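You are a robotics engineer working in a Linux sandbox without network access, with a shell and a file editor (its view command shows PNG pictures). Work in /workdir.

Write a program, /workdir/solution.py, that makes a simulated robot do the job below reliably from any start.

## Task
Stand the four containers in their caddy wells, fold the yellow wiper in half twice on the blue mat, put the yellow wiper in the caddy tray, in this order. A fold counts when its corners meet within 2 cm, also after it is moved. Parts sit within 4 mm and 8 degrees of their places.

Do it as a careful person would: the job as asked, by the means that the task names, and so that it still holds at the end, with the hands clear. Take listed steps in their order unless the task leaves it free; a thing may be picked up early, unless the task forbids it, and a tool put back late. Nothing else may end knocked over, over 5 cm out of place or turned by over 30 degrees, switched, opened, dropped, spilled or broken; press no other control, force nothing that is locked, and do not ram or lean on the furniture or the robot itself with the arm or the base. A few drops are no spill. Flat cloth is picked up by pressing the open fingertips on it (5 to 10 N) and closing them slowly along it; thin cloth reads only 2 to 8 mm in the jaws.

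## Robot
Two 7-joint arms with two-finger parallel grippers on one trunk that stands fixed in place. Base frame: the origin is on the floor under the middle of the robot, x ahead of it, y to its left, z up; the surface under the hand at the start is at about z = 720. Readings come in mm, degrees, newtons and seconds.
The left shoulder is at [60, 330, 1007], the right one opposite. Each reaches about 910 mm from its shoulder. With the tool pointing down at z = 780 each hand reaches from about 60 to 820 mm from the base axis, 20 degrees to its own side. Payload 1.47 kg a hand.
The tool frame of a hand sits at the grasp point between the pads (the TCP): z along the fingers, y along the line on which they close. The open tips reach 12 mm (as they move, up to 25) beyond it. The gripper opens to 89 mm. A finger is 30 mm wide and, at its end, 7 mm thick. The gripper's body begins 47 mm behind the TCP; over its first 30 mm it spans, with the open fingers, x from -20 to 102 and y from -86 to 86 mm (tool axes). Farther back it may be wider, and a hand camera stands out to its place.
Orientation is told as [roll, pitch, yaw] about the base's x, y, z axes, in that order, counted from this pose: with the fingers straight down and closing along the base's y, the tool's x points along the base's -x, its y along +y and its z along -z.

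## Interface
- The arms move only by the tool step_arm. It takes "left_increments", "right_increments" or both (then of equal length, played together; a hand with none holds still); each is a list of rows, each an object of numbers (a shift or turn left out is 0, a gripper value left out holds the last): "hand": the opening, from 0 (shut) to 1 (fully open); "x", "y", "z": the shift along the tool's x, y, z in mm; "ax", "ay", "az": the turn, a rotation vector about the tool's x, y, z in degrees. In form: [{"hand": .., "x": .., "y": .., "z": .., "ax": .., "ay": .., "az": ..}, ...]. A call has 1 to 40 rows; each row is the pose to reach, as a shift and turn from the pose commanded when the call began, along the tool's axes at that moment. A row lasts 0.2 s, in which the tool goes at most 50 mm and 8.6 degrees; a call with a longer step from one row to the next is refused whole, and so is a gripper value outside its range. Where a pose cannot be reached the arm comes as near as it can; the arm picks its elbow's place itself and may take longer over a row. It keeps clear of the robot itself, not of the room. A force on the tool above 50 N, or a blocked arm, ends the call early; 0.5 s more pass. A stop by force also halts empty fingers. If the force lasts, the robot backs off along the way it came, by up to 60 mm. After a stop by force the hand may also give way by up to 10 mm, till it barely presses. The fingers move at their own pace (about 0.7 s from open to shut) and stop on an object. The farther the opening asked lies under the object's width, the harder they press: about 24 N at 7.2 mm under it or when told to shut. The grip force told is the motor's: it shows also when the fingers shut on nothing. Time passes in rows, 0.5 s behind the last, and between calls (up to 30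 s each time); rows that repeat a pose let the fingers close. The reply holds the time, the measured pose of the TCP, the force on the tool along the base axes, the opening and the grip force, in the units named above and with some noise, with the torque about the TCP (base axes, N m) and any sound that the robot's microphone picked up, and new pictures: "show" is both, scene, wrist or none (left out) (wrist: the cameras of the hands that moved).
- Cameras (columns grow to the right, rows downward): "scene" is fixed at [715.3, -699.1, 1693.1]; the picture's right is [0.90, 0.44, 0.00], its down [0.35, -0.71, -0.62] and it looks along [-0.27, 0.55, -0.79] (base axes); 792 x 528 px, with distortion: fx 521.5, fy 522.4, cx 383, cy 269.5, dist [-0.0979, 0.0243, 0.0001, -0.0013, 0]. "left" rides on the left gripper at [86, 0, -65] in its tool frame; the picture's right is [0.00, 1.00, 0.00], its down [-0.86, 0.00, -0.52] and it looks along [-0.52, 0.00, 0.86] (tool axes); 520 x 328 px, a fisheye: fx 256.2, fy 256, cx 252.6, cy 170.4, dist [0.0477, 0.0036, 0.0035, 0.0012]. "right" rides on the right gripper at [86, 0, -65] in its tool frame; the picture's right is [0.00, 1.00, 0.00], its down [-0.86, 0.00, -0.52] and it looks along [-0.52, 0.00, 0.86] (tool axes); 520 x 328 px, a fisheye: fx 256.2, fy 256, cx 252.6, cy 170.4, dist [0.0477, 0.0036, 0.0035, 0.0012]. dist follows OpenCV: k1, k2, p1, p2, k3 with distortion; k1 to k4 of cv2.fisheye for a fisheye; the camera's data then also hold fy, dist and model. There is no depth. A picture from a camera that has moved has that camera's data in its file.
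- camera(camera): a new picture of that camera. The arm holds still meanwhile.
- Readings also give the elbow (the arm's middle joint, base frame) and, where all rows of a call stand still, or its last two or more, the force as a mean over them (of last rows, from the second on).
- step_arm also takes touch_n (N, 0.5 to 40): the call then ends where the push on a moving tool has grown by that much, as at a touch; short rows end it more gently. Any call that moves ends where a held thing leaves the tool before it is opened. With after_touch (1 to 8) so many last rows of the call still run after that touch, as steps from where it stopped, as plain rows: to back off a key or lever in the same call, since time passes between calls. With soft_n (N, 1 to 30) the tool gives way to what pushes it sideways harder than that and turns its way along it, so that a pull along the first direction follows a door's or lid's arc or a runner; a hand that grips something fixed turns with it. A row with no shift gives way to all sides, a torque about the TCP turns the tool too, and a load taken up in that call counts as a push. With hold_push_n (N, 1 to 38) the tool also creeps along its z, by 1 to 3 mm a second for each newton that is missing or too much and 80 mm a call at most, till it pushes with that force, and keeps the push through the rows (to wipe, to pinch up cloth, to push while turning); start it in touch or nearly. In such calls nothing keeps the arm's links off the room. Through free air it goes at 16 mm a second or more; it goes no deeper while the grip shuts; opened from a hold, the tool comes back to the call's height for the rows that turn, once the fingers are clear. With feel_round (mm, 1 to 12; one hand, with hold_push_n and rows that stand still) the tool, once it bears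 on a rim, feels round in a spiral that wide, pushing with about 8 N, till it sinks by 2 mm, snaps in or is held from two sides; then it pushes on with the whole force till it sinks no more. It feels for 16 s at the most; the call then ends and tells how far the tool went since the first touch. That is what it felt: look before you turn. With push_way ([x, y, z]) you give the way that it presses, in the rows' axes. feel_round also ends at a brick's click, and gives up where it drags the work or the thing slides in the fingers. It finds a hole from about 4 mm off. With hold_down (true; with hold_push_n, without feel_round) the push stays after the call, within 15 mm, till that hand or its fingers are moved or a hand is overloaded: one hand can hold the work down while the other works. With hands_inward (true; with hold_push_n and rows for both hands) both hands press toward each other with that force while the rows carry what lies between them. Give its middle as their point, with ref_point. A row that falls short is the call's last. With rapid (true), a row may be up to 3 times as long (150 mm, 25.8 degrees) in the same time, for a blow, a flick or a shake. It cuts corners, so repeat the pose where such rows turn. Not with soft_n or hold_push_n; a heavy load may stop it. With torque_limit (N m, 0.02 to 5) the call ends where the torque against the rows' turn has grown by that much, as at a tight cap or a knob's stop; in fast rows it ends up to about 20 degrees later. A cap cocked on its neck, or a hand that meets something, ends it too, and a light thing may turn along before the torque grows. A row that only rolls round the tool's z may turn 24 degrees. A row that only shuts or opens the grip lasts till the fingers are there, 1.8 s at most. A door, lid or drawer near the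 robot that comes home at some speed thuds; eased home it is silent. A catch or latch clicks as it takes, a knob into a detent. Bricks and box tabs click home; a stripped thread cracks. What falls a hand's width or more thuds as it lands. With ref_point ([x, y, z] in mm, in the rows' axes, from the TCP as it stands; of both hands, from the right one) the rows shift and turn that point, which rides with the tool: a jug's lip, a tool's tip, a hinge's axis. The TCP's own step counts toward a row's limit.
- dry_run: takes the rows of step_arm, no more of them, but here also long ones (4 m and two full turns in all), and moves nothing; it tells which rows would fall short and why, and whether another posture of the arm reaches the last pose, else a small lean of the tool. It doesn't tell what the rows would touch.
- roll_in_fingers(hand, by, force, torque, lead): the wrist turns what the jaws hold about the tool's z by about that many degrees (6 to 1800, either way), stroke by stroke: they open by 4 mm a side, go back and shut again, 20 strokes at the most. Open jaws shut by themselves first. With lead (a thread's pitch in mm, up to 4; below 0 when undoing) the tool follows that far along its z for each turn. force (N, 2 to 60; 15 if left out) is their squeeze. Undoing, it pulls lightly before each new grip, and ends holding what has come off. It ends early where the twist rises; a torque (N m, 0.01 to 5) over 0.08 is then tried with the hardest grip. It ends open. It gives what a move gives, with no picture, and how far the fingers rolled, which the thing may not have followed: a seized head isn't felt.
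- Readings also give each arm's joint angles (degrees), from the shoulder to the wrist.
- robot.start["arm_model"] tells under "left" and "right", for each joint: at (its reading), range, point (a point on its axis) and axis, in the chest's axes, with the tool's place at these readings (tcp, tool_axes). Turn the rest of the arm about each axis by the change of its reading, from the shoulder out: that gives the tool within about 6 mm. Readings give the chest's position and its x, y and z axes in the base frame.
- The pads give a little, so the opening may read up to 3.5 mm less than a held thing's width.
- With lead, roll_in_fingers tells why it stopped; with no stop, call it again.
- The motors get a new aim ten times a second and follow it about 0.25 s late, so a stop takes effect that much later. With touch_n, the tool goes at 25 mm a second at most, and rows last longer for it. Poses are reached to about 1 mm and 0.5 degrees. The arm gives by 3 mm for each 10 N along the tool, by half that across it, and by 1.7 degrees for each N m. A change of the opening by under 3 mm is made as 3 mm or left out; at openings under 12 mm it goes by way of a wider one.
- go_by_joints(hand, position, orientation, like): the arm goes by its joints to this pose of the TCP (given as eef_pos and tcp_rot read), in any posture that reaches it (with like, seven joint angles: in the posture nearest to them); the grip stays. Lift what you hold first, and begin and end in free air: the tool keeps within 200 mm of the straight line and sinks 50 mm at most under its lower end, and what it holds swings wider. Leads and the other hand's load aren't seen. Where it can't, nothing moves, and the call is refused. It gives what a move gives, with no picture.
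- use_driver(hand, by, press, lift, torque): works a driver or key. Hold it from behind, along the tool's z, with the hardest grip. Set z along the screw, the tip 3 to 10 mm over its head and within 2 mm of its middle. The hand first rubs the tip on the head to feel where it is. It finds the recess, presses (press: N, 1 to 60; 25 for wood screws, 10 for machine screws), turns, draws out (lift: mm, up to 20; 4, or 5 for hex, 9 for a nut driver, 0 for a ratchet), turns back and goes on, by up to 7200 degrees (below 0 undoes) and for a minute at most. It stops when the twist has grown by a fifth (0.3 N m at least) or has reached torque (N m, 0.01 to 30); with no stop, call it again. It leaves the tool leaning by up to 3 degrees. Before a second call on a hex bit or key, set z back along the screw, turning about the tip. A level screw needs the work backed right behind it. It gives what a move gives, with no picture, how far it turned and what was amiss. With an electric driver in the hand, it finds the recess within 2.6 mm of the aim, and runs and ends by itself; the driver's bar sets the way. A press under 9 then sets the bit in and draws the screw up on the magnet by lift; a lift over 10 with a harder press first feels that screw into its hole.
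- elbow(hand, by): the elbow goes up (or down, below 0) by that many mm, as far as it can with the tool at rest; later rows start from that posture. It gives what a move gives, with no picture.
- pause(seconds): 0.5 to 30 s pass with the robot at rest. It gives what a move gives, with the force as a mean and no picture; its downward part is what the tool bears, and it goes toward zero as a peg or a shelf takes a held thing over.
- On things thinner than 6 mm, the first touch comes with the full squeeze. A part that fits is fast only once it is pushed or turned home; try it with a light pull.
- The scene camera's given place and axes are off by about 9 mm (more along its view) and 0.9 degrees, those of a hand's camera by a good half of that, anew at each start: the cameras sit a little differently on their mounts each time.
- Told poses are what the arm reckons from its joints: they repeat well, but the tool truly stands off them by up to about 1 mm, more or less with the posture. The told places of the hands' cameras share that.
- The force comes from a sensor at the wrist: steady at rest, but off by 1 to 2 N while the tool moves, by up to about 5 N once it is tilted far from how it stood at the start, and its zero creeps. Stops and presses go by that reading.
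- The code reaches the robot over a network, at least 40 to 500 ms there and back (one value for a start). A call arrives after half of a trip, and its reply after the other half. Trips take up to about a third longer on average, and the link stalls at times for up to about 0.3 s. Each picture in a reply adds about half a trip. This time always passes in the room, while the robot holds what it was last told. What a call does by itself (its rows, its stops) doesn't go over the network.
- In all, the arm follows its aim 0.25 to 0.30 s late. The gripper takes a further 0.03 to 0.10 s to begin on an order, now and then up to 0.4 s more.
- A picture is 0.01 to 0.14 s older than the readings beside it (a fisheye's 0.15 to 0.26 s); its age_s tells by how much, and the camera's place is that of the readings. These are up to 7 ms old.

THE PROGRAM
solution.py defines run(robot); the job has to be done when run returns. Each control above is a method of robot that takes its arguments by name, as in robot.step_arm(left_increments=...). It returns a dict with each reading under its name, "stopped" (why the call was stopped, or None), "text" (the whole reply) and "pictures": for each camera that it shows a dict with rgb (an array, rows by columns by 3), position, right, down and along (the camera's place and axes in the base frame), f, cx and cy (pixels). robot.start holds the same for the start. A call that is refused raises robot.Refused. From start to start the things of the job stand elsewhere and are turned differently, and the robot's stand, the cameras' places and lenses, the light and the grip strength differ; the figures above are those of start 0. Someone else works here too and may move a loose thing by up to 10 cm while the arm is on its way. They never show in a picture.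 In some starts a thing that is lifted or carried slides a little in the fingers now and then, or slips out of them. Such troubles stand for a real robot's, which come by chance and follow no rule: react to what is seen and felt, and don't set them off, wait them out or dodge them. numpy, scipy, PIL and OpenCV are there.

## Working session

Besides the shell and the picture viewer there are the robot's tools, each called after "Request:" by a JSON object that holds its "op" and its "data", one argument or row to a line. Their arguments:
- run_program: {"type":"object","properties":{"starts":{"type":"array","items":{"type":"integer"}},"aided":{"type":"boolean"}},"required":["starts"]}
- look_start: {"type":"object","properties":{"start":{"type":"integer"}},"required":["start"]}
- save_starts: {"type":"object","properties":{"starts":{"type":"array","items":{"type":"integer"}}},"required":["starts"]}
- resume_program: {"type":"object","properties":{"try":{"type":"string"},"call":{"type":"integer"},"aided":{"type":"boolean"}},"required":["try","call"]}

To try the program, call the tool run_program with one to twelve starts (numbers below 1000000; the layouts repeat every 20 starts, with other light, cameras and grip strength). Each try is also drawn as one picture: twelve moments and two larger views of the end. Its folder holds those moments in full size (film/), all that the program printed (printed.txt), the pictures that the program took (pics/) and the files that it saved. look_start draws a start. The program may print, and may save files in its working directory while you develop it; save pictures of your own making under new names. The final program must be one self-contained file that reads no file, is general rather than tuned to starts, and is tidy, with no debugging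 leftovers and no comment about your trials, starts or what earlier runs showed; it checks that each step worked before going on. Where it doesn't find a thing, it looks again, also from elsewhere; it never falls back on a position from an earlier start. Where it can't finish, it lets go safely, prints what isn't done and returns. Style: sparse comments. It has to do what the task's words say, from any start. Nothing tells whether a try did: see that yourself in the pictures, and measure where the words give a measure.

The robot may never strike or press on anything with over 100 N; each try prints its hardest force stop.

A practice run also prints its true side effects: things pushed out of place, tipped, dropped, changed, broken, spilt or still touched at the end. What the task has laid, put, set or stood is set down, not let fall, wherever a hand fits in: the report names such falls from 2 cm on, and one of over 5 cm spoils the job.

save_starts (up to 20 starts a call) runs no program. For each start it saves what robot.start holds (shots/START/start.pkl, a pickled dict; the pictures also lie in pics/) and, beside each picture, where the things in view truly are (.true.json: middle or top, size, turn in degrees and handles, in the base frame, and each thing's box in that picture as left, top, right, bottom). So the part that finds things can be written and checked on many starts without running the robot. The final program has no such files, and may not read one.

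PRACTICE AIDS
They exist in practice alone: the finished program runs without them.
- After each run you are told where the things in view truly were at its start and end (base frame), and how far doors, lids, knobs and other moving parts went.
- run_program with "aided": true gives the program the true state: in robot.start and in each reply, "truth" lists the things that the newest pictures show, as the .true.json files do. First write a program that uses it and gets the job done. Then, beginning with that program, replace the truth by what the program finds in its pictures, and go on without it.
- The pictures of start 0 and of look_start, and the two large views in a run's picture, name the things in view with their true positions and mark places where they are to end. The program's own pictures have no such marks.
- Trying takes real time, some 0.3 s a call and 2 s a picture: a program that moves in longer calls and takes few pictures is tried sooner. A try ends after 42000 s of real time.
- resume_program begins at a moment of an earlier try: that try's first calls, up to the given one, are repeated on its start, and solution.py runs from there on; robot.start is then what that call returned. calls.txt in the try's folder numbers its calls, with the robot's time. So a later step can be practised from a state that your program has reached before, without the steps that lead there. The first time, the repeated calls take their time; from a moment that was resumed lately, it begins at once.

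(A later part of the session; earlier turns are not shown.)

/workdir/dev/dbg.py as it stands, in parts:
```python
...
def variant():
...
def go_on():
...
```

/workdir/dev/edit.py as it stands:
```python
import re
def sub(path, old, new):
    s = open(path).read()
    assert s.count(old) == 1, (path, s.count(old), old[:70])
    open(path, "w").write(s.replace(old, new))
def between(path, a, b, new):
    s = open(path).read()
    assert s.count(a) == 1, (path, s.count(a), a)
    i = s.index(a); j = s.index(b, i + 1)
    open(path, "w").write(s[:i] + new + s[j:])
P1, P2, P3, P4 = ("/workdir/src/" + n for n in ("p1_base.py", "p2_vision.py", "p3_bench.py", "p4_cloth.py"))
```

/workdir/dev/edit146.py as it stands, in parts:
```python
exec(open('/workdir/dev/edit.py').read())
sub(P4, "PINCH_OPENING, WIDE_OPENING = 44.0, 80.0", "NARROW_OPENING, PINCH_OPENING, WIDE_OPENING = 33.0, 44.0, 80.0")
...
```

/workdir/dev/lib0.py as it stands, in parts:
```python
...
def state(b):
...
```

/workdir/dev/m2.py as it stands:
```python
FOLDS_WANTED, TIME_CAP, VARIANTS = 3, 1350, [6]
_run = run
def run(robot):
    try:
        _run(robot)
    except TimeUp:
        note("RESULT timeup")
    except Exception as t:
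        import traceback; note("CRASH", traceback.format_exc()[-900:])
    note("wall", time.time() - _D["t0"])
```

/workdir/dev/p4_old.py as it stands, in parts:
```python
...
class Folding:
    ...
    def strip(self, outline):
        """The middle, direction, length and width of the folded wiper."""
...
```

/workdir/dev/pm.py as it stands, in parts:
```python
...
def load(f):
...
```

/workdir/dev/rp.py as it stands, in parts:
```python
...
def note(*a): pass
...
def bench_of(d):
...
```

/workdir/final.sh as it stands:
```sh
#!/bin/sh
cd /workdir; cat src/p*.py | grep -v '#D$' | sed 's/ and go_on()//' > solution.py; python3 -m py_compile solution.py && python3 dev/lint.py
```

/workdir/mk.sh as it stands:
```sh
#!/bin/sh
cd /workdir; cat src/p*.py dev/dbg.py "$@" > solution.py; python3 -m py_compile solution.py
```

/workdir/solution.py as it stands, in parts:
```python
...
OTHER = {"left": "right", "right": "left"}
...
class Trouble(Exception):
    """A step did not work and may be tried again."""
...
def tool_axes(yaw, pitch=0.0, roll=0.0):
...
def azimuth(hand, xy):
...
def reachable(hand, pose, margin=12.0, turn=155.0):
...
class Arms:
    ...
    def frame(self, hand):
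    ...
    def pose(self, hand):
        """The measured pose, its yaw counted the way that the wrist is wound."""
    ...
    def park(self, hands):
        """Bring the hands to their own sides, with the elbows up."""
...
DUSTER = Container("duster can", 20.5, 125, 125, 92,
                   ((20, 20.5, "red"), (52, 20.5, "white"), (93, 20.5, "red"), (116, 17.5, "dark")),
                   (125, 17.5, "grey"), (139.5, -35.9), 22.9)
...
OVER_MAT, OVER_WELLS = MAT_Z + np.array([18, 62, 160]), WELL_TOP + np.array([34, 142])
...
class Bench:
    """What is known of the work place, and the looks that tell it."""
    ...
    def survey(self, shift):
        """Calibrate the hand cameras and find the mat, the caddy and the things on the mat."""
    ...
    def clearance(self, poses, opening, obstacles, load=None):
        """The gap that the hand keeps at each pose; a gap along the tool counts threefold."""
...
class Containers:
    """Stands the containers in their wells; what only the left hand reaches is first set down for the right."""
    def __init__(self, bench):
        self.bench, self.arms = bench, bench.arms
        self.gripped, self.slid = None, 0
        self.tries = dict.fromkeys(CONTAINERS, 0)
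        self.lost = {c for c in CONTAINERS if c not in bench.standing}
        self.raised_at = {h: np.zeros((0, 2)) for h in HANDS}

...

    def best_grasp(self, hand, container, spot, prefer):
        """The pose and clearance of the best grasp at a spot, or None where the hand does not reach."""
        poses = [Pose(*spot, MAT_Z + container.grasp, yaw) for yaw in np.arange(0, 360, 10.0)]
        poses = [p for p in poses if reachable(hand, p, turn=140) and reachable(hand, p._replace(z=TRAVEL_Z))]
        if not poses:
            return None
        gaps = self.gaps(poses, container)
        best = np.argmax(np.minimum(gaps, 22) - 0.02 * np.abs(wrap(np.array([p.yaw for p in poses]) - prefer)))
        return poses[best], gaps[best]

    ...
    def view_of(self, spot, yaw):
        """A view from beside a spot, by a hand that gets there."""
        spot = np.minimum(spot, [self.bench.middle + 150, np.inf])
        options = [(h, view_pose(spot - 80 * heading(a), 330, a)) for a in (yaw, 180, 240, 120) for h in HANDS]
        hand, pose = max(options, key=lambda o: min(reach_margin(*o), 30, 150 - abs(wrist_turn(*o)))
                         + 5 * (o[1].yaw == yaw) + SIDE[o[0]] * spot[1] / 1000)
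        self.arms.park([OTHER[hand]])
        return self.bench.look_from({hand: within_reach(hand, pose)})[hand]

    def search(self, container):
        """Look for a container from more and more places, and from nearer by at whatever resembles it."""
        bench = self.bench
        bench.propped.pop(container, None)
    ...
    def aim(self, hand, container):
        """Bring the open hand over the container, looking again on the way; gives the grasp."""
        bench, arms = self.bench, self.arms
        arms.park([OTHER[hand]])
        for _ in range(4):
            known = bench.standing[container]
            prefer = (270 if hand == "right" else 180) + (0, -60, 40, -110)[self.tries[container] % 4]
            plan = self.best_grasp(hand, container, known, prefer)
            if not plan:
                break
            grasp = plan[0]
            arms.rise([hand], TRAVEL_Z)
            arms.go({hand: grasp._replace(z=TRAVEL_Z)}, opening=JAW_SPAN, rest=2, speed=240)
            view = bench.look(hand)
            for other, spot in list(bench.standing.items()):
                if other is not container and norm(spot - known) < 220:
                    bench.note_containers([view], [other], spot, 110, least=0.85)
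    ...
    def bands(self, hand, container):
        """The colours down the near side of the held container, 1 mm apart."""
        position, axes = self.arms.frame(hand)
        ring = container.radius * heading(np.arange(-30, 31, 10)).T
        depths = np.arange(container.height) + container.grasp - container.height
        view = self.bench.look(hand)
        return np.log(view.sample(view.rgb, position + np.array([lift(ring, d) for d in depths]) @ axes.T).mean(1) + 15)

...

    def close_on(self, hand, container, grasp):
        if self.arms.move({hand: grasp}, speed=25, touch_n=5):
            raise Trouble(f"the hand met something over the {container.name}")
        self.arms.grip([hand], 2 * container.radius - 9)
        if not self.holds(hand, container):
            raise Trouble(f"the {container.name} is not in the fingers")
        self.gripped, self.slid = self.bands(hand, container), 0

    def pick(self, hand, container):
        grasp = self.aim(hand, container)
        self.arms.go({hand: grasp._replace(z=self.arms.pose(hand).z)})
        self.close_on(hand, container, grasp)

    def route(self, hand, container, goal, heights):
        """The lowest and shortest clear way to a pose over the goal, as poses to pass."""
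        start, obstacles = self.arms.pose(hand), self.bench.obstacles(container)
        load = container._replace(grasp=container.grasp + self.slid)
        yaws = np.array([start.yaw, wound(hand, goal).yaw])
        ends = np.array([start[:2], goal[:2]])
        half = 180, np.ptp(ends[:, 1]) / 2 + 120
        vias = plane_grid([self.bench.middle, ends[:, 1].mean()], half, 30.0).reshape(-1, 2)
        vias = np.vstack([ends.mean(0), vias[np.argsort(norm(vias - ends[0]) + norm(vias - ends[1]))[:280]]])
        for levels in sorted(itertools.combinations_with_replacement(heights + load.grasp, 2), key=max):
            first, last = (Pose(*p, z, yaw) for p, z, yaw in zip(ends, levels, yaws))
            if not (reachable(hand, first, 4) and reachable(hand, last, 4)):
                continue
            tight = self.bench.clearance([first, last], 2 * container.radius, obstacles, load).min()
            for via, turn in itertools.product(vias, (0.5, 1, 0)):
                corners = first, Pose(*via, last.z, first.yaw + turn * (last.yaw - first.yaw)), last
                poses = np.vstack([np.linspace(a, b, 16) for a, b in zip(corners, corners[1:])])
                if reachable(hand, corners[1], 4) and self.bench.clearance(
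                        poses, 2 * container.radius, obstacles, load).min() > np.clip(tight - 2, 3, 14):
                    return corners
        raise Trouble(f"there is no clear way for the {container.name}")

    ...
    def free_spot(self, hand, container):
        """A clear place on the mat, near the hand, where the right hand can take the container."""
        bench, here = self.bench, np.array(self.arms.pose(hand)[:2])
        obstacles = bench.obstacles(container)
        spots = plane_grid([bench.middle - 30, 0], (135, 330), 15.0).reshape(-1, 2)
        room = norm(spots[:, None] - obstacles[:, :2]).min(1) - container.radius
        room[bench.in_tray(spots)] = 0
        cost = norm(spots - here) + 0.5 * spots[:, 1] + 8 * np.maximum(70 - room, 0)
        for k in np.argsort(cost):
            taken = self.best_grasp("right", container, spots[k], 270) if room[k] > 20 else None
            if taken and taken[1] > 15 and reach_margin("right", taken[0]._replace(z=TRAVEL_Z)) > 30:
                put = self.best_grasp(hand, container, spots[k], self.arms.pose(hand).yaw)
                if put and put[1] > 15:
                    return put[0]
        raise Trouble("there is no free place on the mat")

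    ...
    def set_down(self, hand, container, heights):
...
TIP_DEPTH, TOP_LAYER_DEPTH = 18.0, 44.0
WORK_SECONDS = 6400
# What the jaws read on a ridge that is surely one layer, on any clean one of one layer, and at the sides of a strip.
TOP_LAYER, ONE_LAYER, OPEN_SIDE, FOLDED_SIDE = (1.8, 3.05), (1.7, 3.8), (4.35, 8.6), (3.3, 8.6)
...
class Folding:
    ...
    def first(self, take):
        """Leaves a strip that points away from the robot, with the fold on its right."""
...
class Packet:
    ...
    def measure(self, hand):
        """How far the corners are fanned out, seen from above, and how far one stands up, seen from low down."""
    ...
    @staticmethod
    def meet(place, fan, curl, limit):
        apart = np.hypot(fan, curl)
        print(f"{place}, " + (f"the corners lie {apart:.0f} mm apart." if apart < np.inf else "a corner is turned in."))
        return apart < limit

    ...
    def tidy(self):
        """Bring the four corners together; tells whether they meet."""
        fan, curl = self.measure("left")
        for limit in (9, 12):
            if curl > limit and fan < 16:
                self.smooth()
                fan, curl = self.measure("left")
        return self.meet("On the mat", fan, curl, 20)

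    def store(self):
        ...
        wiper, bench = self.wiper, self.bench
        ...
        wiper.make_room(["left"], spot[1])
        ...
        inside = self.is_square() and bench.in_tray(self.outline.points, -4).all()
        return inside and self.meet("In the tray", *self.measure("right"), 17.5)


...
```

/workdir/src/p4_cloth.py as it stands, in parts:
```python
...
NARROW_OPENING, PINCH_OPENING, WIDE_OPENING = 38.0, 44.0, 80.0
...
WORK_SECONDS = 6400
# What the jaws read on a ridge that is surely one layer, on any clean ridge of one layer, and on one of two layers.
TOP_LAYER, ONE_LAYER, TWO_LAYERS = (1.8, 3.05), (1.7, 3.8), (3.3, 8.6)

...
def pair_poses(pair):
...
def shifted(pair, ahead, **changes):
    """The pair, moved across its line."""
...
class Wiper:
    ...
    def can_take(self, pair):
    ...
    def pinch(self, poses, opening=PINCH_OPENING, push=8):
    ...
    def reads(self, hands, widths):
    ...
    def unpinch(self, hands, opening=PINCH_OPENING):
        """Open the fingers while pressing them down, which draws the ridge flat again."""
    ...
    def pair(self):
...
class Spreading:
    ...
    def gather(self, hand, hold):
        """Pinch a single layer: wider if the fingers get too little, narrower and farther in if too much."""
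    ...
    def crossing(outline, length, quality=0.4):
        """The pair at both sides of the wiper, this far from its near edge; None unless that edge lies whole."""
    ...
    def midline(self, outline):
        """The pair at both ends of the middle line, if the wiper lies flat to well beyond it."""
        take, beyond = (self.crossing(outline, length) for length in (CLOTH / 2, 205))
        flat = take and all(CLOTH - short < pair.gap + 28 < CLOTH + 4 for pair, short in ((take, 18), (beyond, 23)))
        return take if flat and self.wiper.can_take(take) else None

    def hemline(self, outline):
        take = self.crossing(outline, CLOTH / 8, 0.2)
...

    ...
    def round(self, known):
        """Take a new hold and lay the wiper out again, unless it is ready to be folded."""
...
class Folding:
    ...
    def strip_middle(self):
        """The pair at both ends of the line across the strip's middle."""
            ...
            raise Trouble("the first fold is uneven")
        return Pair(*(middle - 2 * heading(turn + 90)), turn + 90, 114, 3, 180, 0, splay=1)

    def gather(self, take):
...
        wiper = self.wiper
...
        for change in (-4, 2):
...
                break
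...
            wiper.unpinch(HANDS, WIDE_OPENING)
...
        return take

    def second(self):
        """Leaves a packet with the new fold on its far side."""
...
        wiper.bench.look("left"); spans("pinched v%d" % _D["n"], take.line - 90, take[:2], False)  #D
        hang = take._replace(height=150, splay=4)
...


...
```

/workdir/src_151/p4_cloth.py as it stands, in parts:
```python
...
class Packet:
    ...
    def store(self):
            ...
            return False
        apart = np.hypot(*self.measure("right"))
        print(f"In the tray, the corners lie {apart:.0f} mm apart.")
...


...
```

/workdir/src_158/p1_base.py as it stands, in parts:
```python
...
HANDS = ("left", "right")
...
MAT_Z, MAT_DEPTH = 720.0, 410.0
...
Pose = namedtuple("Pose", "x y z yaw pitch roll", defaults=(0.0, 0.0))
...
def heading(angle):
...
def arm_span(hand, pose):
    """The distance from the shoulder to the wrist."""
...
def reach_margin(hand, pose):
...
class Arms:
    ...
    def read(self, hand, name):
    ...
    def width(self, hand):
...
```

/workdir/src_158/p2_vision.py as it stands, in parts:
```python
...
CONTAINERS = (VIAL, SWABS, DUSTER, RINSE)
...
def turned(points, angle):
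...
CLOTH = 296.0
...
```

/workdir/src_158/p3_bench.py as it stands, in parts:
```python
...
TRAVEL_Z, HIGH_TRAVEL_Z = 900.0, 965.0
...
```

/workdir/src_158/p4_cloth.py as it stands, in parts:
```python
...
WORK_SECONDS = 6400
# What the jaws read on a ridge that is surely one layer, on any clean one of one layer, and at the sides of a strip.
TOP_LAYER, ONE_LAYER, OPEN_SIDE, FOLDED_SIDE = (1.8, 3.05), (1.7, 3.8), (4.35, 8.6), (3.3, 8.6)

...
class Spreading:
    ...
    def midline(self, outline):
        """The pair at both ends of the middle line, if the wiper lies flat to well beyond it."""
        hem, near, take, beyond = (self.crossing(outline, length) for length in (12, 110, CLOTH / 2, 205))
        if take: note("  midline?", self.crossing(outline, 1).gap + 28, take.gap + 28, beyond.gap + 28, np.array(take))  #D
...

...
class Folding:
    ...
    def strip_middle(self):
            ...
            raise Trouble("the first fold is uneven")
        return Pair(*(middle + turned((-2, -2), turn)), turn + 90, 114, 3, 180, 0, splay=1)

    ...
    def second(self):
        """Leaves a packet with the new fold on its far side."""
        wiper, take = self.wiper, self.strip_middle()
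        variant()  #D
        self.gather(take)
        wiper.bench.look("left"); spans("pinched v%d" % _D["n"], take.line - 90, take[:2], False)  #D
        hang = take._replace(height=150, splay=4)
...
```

```bash
cd /workdir; cat > dev/e200.py <<'EOF'
exec(open('/workdir/dev/edit.py').read())
sub(P4, '''# What the jaws read on a ridge that is surely one layer, on any clean one of one layer, and at the sides of a strip.
TOP_LAYER, ONE_LAYER, OPEN_SIDE, FOLDED_SIDE = (1.8, 3.05), (1.7, 3.8), (4.35, 8.6), (3.3, 8.6)''',
'''# What the jaws read on a ridge that is surely one layer, on any clean ridge of one layer, and on one of two layers.
TOP_LAYER, ONE_LAYER, TWO_LAYERS = (1.8, 3.05), (1.7, 3.8), (3.3, 8.6)''')
between(P4, '''        hem, near, take, beyond = (self.crossing''', '''    def hemline''', '''        take, beyond = (self.crossing(outline, length) for length in (CLOTH / 2, 205))
        flat = take and all(CLOTH - short < pair.gap + 28 < CLOTH + 4 for pair, short in ((take, 18), (beyond, 23)))
        return take if flat and self.wiper.can_take(take) else None

''')
sub(P4, 'middle + turned((-2, -2), turn)', 'middle - 2 * heading(turn + 90)')
between(P4, '''        """Pinch widely, which takes both layers alike''', '''    def second''', '''        """Pinch widely, which takes both layers alike, and again if a ridge lacks a layer or has jammed."""
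        wiper = self.wiper
        wiper.pinch(pair_poses(take), WIDE_OPENING, 6)
        for change in (-4, 2):
            if wiper.reads(HANDS, TWO_LAYERS):
                break
            if max(self.arms.width(h) for h in HANDS) > TWO_LAYERS[1]:
                take = shifted(take, 2)
            wiper.unpinch(HANDS, WIDE_OPENING)
            wiper.pinch(pair_poses(take), WIDE_OPENING + change, 6)
        return take

''')
sub(P4, '''        wiper, take = self.wiper, self.strip_middle()
        variant()  #D
        self.gather(take)
''', '''        wiper, take = self.wiper, self.gather(self.strip_middle())
''')
EOF
python3 dev/e200.py && diff src/p4_cloth.py src_158/p4_cloth.py | head -80
cat > dev/w7.py <<'EOF'
exec(open('/workdir/dev/rp.py').read())
for c in CONTAINERS:
  for margin in (12, 5):
    gaps=[]
    for x in np.arange(225,330,3.):
      for y in np.arange(270,420,5.):
        ok=False
        for h in HANDS:
          p=Pose(x,y,MAT_Z+c.grasp,180.)
          ok|= reach_margin(h,p)>margin and reach_margin(h,p._replace(z=TRAVEL_Z))>margin
        if not ok: gaps.append((x,y))
    g=np.array(gaps); print(c.name,c.grasp,margin,len(g), (g.min(0),g.max(0)) if len(g) else '')
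for z in (790,800,812,830,860,900,TRAVEL_Z): print(z,[round(arm_span(h,Pose(278,335,z,180.)),1) for h in HANDS])
xs=[]
for f in glob.glob('/workdir/shots/*/pics/*scene*.true.json'):
    for t in (lambda j: j if isinstance(j,list) else j.get('things',[]))(json.load(open(f))):
        n=t.get('name','')
        if any(k in n for k in ('vial','swab','duster','rinse')) and 'well' not in n:
            m=t.get('middle') or t.get('top'); xs.append((round(m[0]),round(m[1]),n,f.split('/')[3]))
print(sorted(xs)[:25])
EOF
python3 dev/w7.py
```

```text
10,11c10,11
< # What the jaws read on a ridge that is surely one layer, on any clean ridge of one layer, and on one of two layers.
< TOP_LAYER, ONE_LAYER, TWO_LAYERS = (1.8, 3.05), (1.7, 3.8), (3.3, 8.6)
---
> # What the jaws read on a ridge that is surely one layer, on any clean one of one layer, and at the sides of a strip.
> TOP_LAYER, ONE_LAYER, OPEN_SIDE, FOLDED_SIDE = (1.8, 3.05), (1.7, 3.8), (4.35, 8.6), (3.3, 8.6)
400,402c400,408
<         take, beyond = (self.crossing(outline, length) for length in (CLOTH / 2, 205))
<         flat = take and all(CLOTH - short < pair.gap + 28 < CLOTH + 4 for pair, short in ((take, 18), (beyond, 23)))
<         return take if flat and self.wiper.can_take(take) else None
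---
>         hem, near, take, beyond = (self.crossing(outline, length) for length in (12, 110, CLOTH / 2, 205))
>         if take: note("  midline?", self.crossing(outline, 1).gap + 28, take.gap + 28, beyond.gap + 28, np.array(take))  #D
>         if not (take and all(CLOTH - short < pair.gap + 28 < CLOTH + 4 for pair, short in ((take, 18), (beyond, 23)))):
>             return None
>         # Where the cloth lies sheared, the fold line is turned half way toward a right angle with its sides.
>         shear = wrap(bearing(np.subtract(near[:2], hem[:2])) + 90 - take.line)
>         take = take._replace(line=take.line + 0.5 * np.clip(shear, -3, 3) - 0.25)
>         note("  shear", shear)  #D
>         return take if self.wiper.can_take(take) else None
512c518
<         return Pair(*(middle - 2 * heading(turn + 90)), turn + 90, 114, 3, 180, 0, splay=1)
---
>         return Pair(*(middle + turned((-2, -2), turn)), turn + 90, 114, 3, 180, 0, splay=1)
515c521
<         """Pinch widely, which takes both layers alike, and again if a ridge lacks a layer or has jammed."""
---
>         """Pinch widely, which takes both layers alike, and again if a ridge has jammed or lacks a layer."""
517,525c523,528
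<         wiper.pinch(pair_poses(take), WIDE_OPENING, 6)
<         for change in (-4, 2):
<             if wiper.reads(HANDS, TWO_LAYERS):
<                 break
<             if max(self.arms.width(h) for h in HANDS) > TWO_LAYERS[1]:
<                 take = shifted(take, 2)
<             wiper.unpinch(HANDS, WIDE_OPENING)
<             wiper.pinch(pair_poses(take), WIDE_OPENING + change, 6)
<         return take
---
>         for attempt, opening in enumerate(WIDE_OPENING + np.array([0, -4, 2])):
>             if attempt:
>                 wiper.unpinch(HANDS, WIDE_OPENING)
>             wiper.pinch(pair_poses(take), opening, 6)
>             if wiper.reads(["left"], OPEN_SIDE) and wiper.reads(["right"], FOLDED_SIDE):
>                 return
529c532,534
<         wiper, take = self.wiper, self.gather(self.strip_middle())
---
>         wiper, take = self.wiper, self.strip_middle()
>         variant()  #D
>         self.gather(take)
lens fluid vial 81 12 465 (array([225., 325.]), array([312., 415.]))
lens fluid vial 81 5 374 (array([225., 335.]), array([306., 415.]))
swab canister 86 12 456 (array([225., 325.]), array([312., 415.]))
swab canister 86 5 369 (array([225., 335.]), array([303., 415.]))
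duster can 92 12 446 (array([225., 325.]), array([309., 415.]))
duster can 92 5 357 (array([225., 335.]), array([303., 415.]))
rinse bottle 96 12 437 (array([225., 325.]), array([309., 415.]))
rinse bottle 96 5 351 (array([225., 335.]), array([300., 415.]))
790 [np.float64(145.2), np.float64(624.5)]
800 [np.float64(147.6), np.float64(625.1)]
812 [np.float64(151.3), np.float64(626.0)]
830 [np.float64(158.4), np.float64(627.7)]
860 [np.float64(173.7), np.float64(631.8)]
900 [np.float64(199.4), np.float64(639.3)]
900.0 [np.float64(199.4), np.float64(639.3)]Traceback (most recent call last):
  File "/workdir/dev/w7.py", line 19, in <module>
    m=t.get('middle') or t.get('top'); xs.append((round(m[0]),round(m[1]),n,f.split('/')[3]))
                                                        ~^^^
TypeError: 'NoneType' object is not subscriptable
```

```bash
cd /workdir; ls shots/18/pics; python3 - <<'EOF'
import json,glob
j=json.load(open(glob.glob('/workdir/shots/18/pics/*scene*.true.json')[0]))
print(json.dumps(j)[:1800])
EOF
cat runs/158_start318/printed.txt | head -8; ls runs/158_start318; grep -n "Container(" -A3 src/p2_vision.py | head -40; sed -n '/def clearance/,/^    def [a-z_]*(/p' src/p3_bench.py; grep -n "TRAVEL_Z\b.*=\|OVER_MAT.*=" src/p3_bench.py | head -4
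```

```text
000_left.json
000_left.png
000_left.true.json
000_right.json
000_right.png
000_right.true.json
000_scene.json
000_scene.png
000_scene.true.json
{"time_s": 0.0, "things": [{"name": "rinse bottle", "centre": [529.0, 176.0, 790.0], "size": [51.0, 51.0, 140.0], "yaw": 44.0, "tilt": 0, "foot_top_z": [720.0, 860.0], "box": [485, 313, 507, 335]}, {"name": "swab canister", "centre": [480.0, 388.0, 773.0], "size": [33.0, 33.0, 106.0], "yaw": -3.0, "tilt": 0, "foot_top_z": [720.0, 826.0], "box": [550, 284, 570, 325]}, {"name": "duster can", "centre": [272.0, 334.0, 782.0], "size": [41.0, 41.0, 125.0], "yaw": -44.0, "tilt": 0, "foot_top_z": [720.0, 845.0], "box": [488, 237, 507, 283]}, {"name": "lens fluid vial", "centre": [305.0, 150.0, 764.0], "size": [23.0, 23.0, 88.0], "yaw": 95.0, "tilt": 0, "foot_top_z": [720.0, 808.0], "box": [435, 274, 447, 306]}, {"name": "yellow wiper", "centre": [376.0, -117.0, 736.0], "corners": [[410.0, -46.0, 735.0], [271.0, -112.0, 743.0], [289.0, -230.0, 731.0], [469.0, -144.0, 736.0]], "top_z": 770.0, "own_corners": [[411.0, -73.0, 721.0], [469.0, -144.0, 736.0], [277.0, -194.0, 721.0], [353.0, -42.0, 721.0]], "lies_open": 0.29, "box": [295, 314, 386, 375]}, {"name": "blue mat", "top": [430.0, -80.0, 720.0], "size": [1190.0, 410.0], "yaw": -90.0}, {"name": "caddy tray", "top": [370.0, -390.0, 724.0], "size": [224.0, 196.0], "yaw": -90.0}, {"name": "beam shield", "centre": [870.0, 205.0, 775.0], "size": [4.0, 56.0, 100.0], "yaw": 180.0, "tilt": 0, "foot_top_z": [725.0, 825.0], "box": [581, 429, 615, 468]}, {"name": "wipe-down caddy", "centre": [406.0, -390.0, 737.0], "size": [234.0, 278.0, 34.0], "yaw": -90.0, "tilt": 0, "foot_top_z": [720.0, 754.0], "box": [176, 332, 312, 459]}, {"name": "laser line leaflet", "centre": [741.0, -100.0,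 853.0], "size": [420.0, 193.0, 265.0], "yaw": 90.0, "tilt": 0, "foot_top_z": [720.0, 985.0], "box": [307, 324, 544, 547]}, {"name": "beam shield", "centre":
Looking for the rinse bottle again, since a move ended early (stopped in row 5 (right hand): the held thing left the tool; the commanded pose is now the measured one).
Looking for the duster can again, since the duster can slipped.
Looking for the duster can again, since the duster can is not where it was seen.
Looking for the duster can again, since the duster can is not where it was seen.
Looking for the duster can again, since the duster can is not where it was seen.
Looking for the duster can again, since the duster can is not where it was seen.
Looking for the duster can again, since the duster can is not where it was seen.
Looking for the duster can again, since the duster can is not where it was seen.
bench.pkl
calls.txt
film
film.png
pics
printed.txt
solution.py
11:VIAL = Container("lens fluid vial", 11.5, 88, 88, 81, ((16, 11.5, "warm"), (42, 11.5, "white"), (79, 11, "orange")),
12-                 (88, 11, "orange"), (139.5, 20.0), 13.7)
13:SWABS = Container("swab canister", 16.5, 106, 106, 86, ((25, 15.7, "white"), (48, 15.7, "white"), (98, 16.5, "green")),
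14-                  (106, 16.3, "green"), (139.5, -95.8), 18.0)
15:DUSTER = Container("duster can", 20.5, 125, 125, 92,
16-                   ((20, 20.5, "red"), (52, 20.5, "white"), (93, 20.5, "red"), (116, 17.5, "dark")),
17-                   (125, 17.5, "grey"), (139.5, -35.9), 22.9)
18:RINSE = Container("rinse bottle", 25.5, 140, 90, 96, ((18, 25.5, "white"), (85, 25.5, "white"), (110, 12.6, "blue")),
19-                  (117, 12.6, "blue"), (139.5, 81.7), 28.1)
20-CONTAINERS = (VIAL, SWABS, DUSTER, RINSE)
21-WELL_TOP, TRAY_TOP, CADDY_FLOOR = 754.0, 741.3, 724.0
    def clearance(self, poses, opening, obstacles, load=None):
        """The gap that the hand keeps at each pose; a gap along the tool counts threefold."""
        poses = np.array(poses, float)
        axes = Rotation.from_euler("xyz", poses[:, :2:-1], degrees=True).as_matrix() * [-1, 1, -1]
        near = obstacles[norm(obstacles[:, None, :2] - poses[::4, :2]).min(1) < 260]
        local = (near - poses[:, None, :3]) @ axes
        local[..., 1] = np.abs(local[..., 1])
        least = np.full(len(poses), 100.0)
        for low, high in hand_boxes(opening, load):
            least = np.minimum(least, norm((local - np.clip(local, low, high)) * [1, 1, 3]).min(1, initial=100))
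            edges = itertools.product((low[0], high[0]), np.linspace(-high[1], high[1], 5), (low[2], high[2]))
            edges = np.array(list(edges)) @ axes.transpose(0, 2, 1) + poses[:, None, :3]
            least = np.minimum(least, self.room_behind(edges).min(1))
        return least

    def room_behind(self, points):
5:TRAVEL_Z, HIGH_TRAVEL_Z = 900.0, 965.0
8:OVER_MAT, OVER_WELLS = MAT_Z + np.array([18, 62, 160]), WELL_TOP + np.array([34, 142])
297:            arms.go({hand: grasp._replace(z=TRAVEL_Z)}, opening=JAW_SPAN, rest=2, speed=240)
405:        self.arms.rise([hand], TRAVEL_Z, speed=150)
```

```bash
cd /workdir; cat > dev/e201.py <<'EOF'
exec(open('/workdir/dev/edit.py').read())
sub(P3, "self.gripped, self.slid = None, 0", "self.gripped, self.slid, self.slant = None, 0, 0")
sub(P3, "def best_grasp(self, hand, container, spot, prefer):", "def best_grasp(self, hand, container, spot, prefer, slant=0):")
sub(P3, "Pose(*spot, MAT_Z + container.grasp, yaw) for yaw in np.arange(0, 360, 10.0)", "Pose(*spot, MAT_Z + container.grasp, yaw, slant) for yaw in np.arange(0, 360, 10.0)")
sub(P3, '''        arms.park([OTHER[hand]])
        for _ in range(4):
            known = bench.standing[container]
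''', '''        arms.park([OTHER[hand]])
        # Close under its shoulder, the left hand only gets there slanted.
        slants = (0, -10, -20) if hand == "left" else (0,)
        for _ in range(4):
            known = bench.standing[container]
''')
sub(P3, "plan = self.best_grasp(hand, container, known, prefer)\n", "plan = next(filter(None, (self.best_grasp(hand, container, known, prefer, s) for s in slants)), None)\n")
sub(P3, '''        position, axes = self.arms.frame(hand)
        ring = container''', '''        pose = self.arms.pose(hand)
        position, axes = np.array(pose[:3]), tool_axes(pose.yaw, pose.pitch - self.slant, pose.roll)
        ring = container''')
sub(P3, '''    def close_on(self, hand, container, grasp):
''', '''    def close_on(self, hand, container, grasp, slant=0):
        self.slant = slant
''')
sub(P3, "        self.close_on(hand, container, grasp)\n", "        self.close_on(hand, container, grasp, grasp.pitch)\n")
between(P3, '''        start, obstacles = self.arms.pose(hand), self.bench.obstacles(container)
        load = ''', '''        yaws = np.array([start.yaw''', '''        def gap(poses):
            upright = [np.multiply(poses, [1, 1, 1, 1, 0, 0])] if self.slant else []
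            return self.bench.clearance(np.vstack([poses, *upright]), 2 * container.radius, obstacles, load).min()

        start, obstacles = self.arms.pose(hand), self.bench.obstacles(container)
        load = container._replace(grasp=container.grasp + self.slid)
''')
between(P3, '''            first, last = (Pose(*p, z, yaw) for''', '''        raise Trouble(f"there is no clear way''', '''            first, last = (Pose(*p, z, yaw, self.slant) for p, z, yaw in zip(ends, levels, yaws))
            if not (reachable(hand, first, 4) and reachable(hand, last, 4)):
                continue
            tight = gap([first, last])
            for via, turn in itertools.product(vias, (0.5, 1, 0)):
                corners = first, Pose(*via, last.z, first.yaw + turn * (last.yaw - first.yaw), self.slant), last
                poses = np.vstack([np.linspace(a, b, 16) for a, b in zip(corners, corners[1:])])
                if reachable(hand, corners[1], 4) and gap(poses) > np.clip(tight - 2, 3, 14):
                    return corners
''')
sub(P3, "spots[k], self.arms.pose(hand).yaw)", "spots[k], self.arms.pose(hand).yaw, self.slant)")
sub(P4, "WORK_SECONDS = 6400\n", "WORK_SECONDS = 10800\n# How far apart the corners may look; the rest of the 20 mm is left for the error of the measure.\nCORNERS_APART = 17.5\n")
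sub(P4, "def meet(place, fan, curl, limit):", "def meet(place, fan, curl):")
sub(P4, "return apart < limit", "return apart < CORNERS_APART")
sub(P4, 'fan, curl, 20)', 'fan, curl)')
sub(P4, '*self.measure("right"), 17.5)', '*self.measure("right"))')
EOF
python3 dev/e201.py && ./final.sh && cp solution.py final_cand.py
cat > dev/w8.py <<'EOF'
exec(open('/workdir/dev/rp.py').read())
B=bench_of('/workdir/runs/158_start318'); can=DUSTER; B.seated-={can}; K=Containers(B)
for c in CONTAINERS:
    n=0
    for x in np.arange(240,330,6.):
      for y in np.arange(270,520,10.):
        az=azimuth('left',(x,y)); yaw=round((az+180)/10)*10
        ok=any(reachable(h,Pose(x,y,MAT_Z+c.grasp,yaw,s),turn=180) and reachable(h,Pose(x,y,TRAVEL_Z,yaw,s),turn=180) for h,s in (('right',0),('left',0),('left',-10),('left',-20)))
        n+=not ok
    print(c.name,'gaps',n)
for s in ((278,335),(250,370)):
    B.standing={can:np.array(s,float)}
    plan=next(filter(None,(K.best_grasp('left',can,B.standing[can],180,k) for k in (0,-10,-20))),None); print(np.array(plan[0]),plan[1])
    K.slant=plan[0].pitch; B.arms.pose=lambda h: plan[0]
    g=K.free_spot('left',can); print(np.array(g)); print(np.array(K.route('left',can,g,OVER_MAT)))
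EOF
python3 dev/w8.py
cat final_cand.py - > solution.py <<'EOF'


def run(robot):
    bench = Bench(robot)
    bench.survey(0)
    k = Containers(bench)
    plain = k.best_grasp
    k.best_grasp = lambda hand, c, spot, prefer, slant=0: None if (hand == "left" and slant == -10) else plain(hand, c, spot, prefer, slant)
    k.pick("left", DUSTER)
    print("picked", np.round(bench.arms.pose("left")), bench.arms.width("left"), bench.arms.state["t"])
    k.set_down("left", DUSTER, OVER_MAT)
    print("set", np.round(bench.arms.pose("left")), bench.standing[DUSTER], k.slid, bench.arms.state["t"])
    bench.arms.park(["left"])
EOF
```

```text
attrs never read set()
2090 lines; 0 over 120; longest 120
lens fluid vial gaps 0
swab canister gaps 0
duster can gaps 0
rinse bottle gaps 0
[278. 335. 812. 180. -10.   0.] 100.0
[266.8 315.  812.  180.  -10.    0. ]
[[278.  335.  830.  180.  -10.    0. ]
 [272.4 325.  830.  180.  -10.    0. ]
 [266.8 315.  830.  180.  -10.    0. ]]
[250. 370. 812. 180. -20.   0.] 100.0
[266.8 315.  812.  180.  -20.    0. ]
[[250.  370.  830.  180.  -20.    0. ]
 [258.4 342.5 830.  180.  -20.    0. ]
 [266.8 315.  830.  180.  -20.    0. ]]
```

Request:
{"op": "resume_program", "data": {
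  "try": "158_start318",
  "call": 1
}}

```text
start 318: the program ran to its end; ended at 51 s after 30 calls; force stops 0; side effects: none; picture: runs/159_start318/film.png
truly, at the start (base frame, mm): rinse bottle middle [529.0, 176.0, 790.0], turned 44.0 degrees; swab canister middle [480.0, 388.0, 773.0], turned -3.0 degrees; duster can middle [272.0, 334.0, 782.0], turned -44.0 degrees; lens fluid vial middle [305.0, 150.0, 764.0], turned 95.0 degrees; yellow wiper middle [376.0, -117.0, 736.0], its own corners [[411.0, -73.0, 721.0], [469.0, -144.0, 736.0], [277.0, -194.0, 721.0], [353.0, -42.0, 721.0]], 29% lying open; blue mat top [430.0, -80.0, 720.0], turned -90.0 degrees; caddy tray top [370.0, -390.0, 724.0], turned -90.0 degrees; wipe-down caddy middle [406.0, -390.0, 737.0], turned -90.0 degrees; laser line leaflet middle [741.0, -100.0, 853.0], turned 90.0 degrees
truly, at the end (base frame, mm): rinse bottle middle [529.0, 176.0, 790.0], turned 44.0 degrees; swab canister middle [480.0, 388.0, 773.0], turned -3.0 degrees; duster can middle [264.0, 315.0, 782.0], turned -44.0 degrees; lens fluid vial middle [305.0, 150.0, 764.0], turned 95.0 degrees; yellow wiper middle [376.0, -117.0, 736.0], its own corners [[411.0, -73.0, 721.0], [469.0, -144.0, 736.0], [277.0, -194.0, 721.0], [353.0, -42.0, 721.0]], 29% lying open; blue mat top [430.0, -80.0, 720.0], turned -90.0 degrees; caddy tray top [370.0, -390.0, 724.0], turned -90.0 degrees; wipe-down caddy middle [406.0, -390.0, 737.0], turned -90.0 degrees
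picked [276. 333. 812. 180. -20.  -0.] 40.8 37.7
set [267. 315. 900. 180. -20.  -0.] [266.60662525 315.        ] 0 46.9
```

```bash
cd /workdir; ./mk.sh dev/m2.py && timeout 100 python3 dev/mock.py "[(480,20)]" 3 | tail -4; ./final.sh; cmp solution.py final_cand.py && echo same
```

```text
  PACKET size [146. 146.] stagger 2.50 heel 2.93 diagonal 115.25 true None
  MEASURE v19 fan 2.83 curl -2.02 back 0 true None
  PLAIN 0.00 11.57
In the tray, the corners lie 3 mm apart.
attrs never read set()
2090 lines; 0 over 120; longest 120
same
Traceback (most recent call last):
  File "/workdir/dev/mock.py", line 77, in <module>
    print(fold_and_store(B), M.t)
          ~~~~~~~~~~~~~~^^^
  File "<string>", line 2092, in fold_and_store
  File "<string>", line 2255, in go_on
KeyError: 'folds'
```

View /workdir/runs/159_start318/film.png

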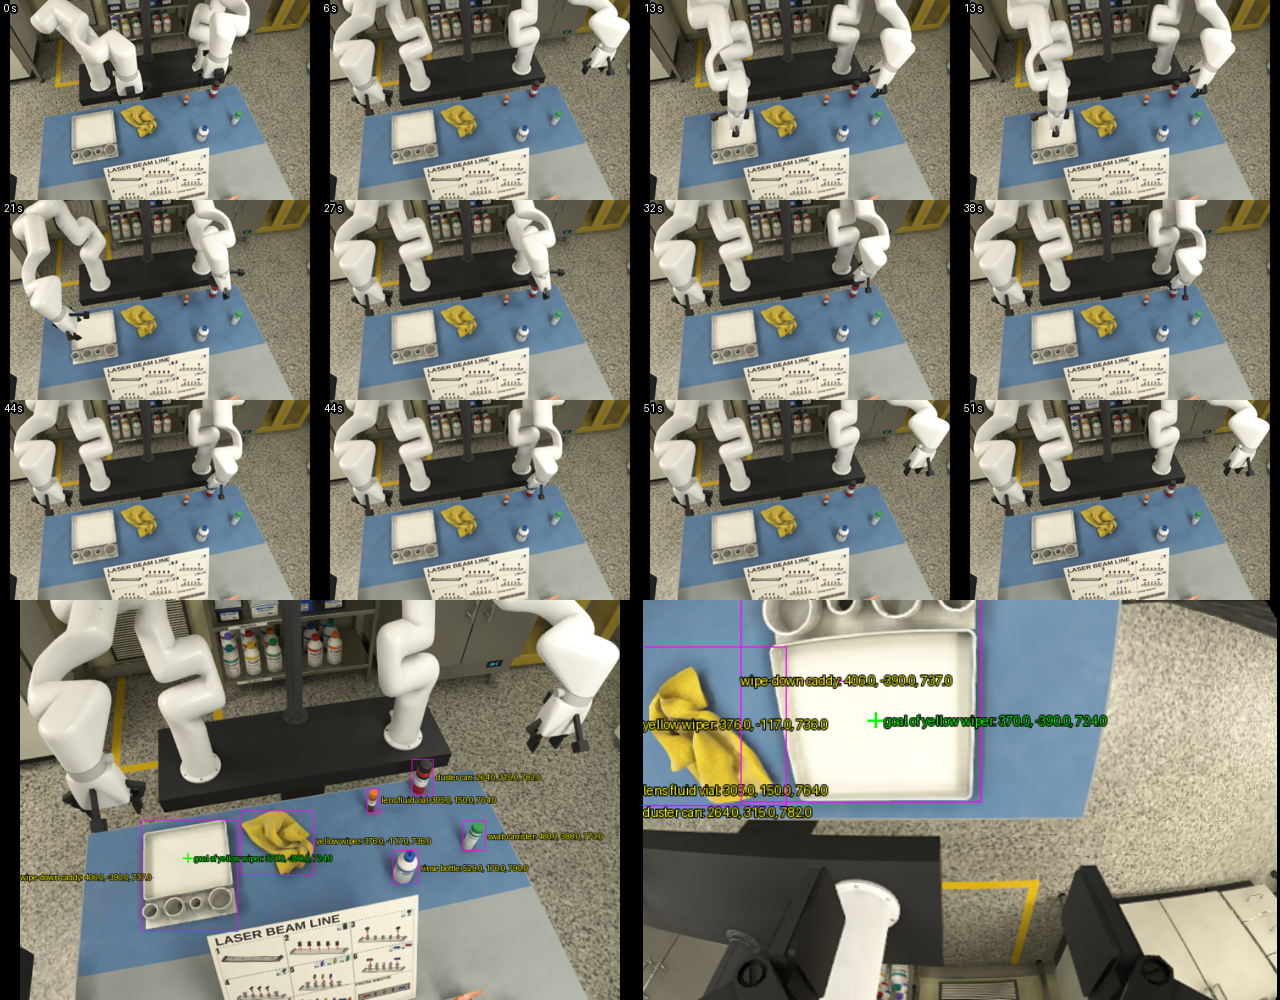

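```bash
cd /workdir; cp -r src src_160; sed 's/^WORK_SECONDS = 10800/WORK_SECONDS = 5100/' final_cand.py > solution.py; python3 -m py_compile solution.py; diff final_cand.py solution.py; grep -c "go_on()\|note(\|#D" solution.py
```

```text
1436c1436
< WORK_SECONDS = 10800
---
> WORK_SECONDS = 5100
0
```

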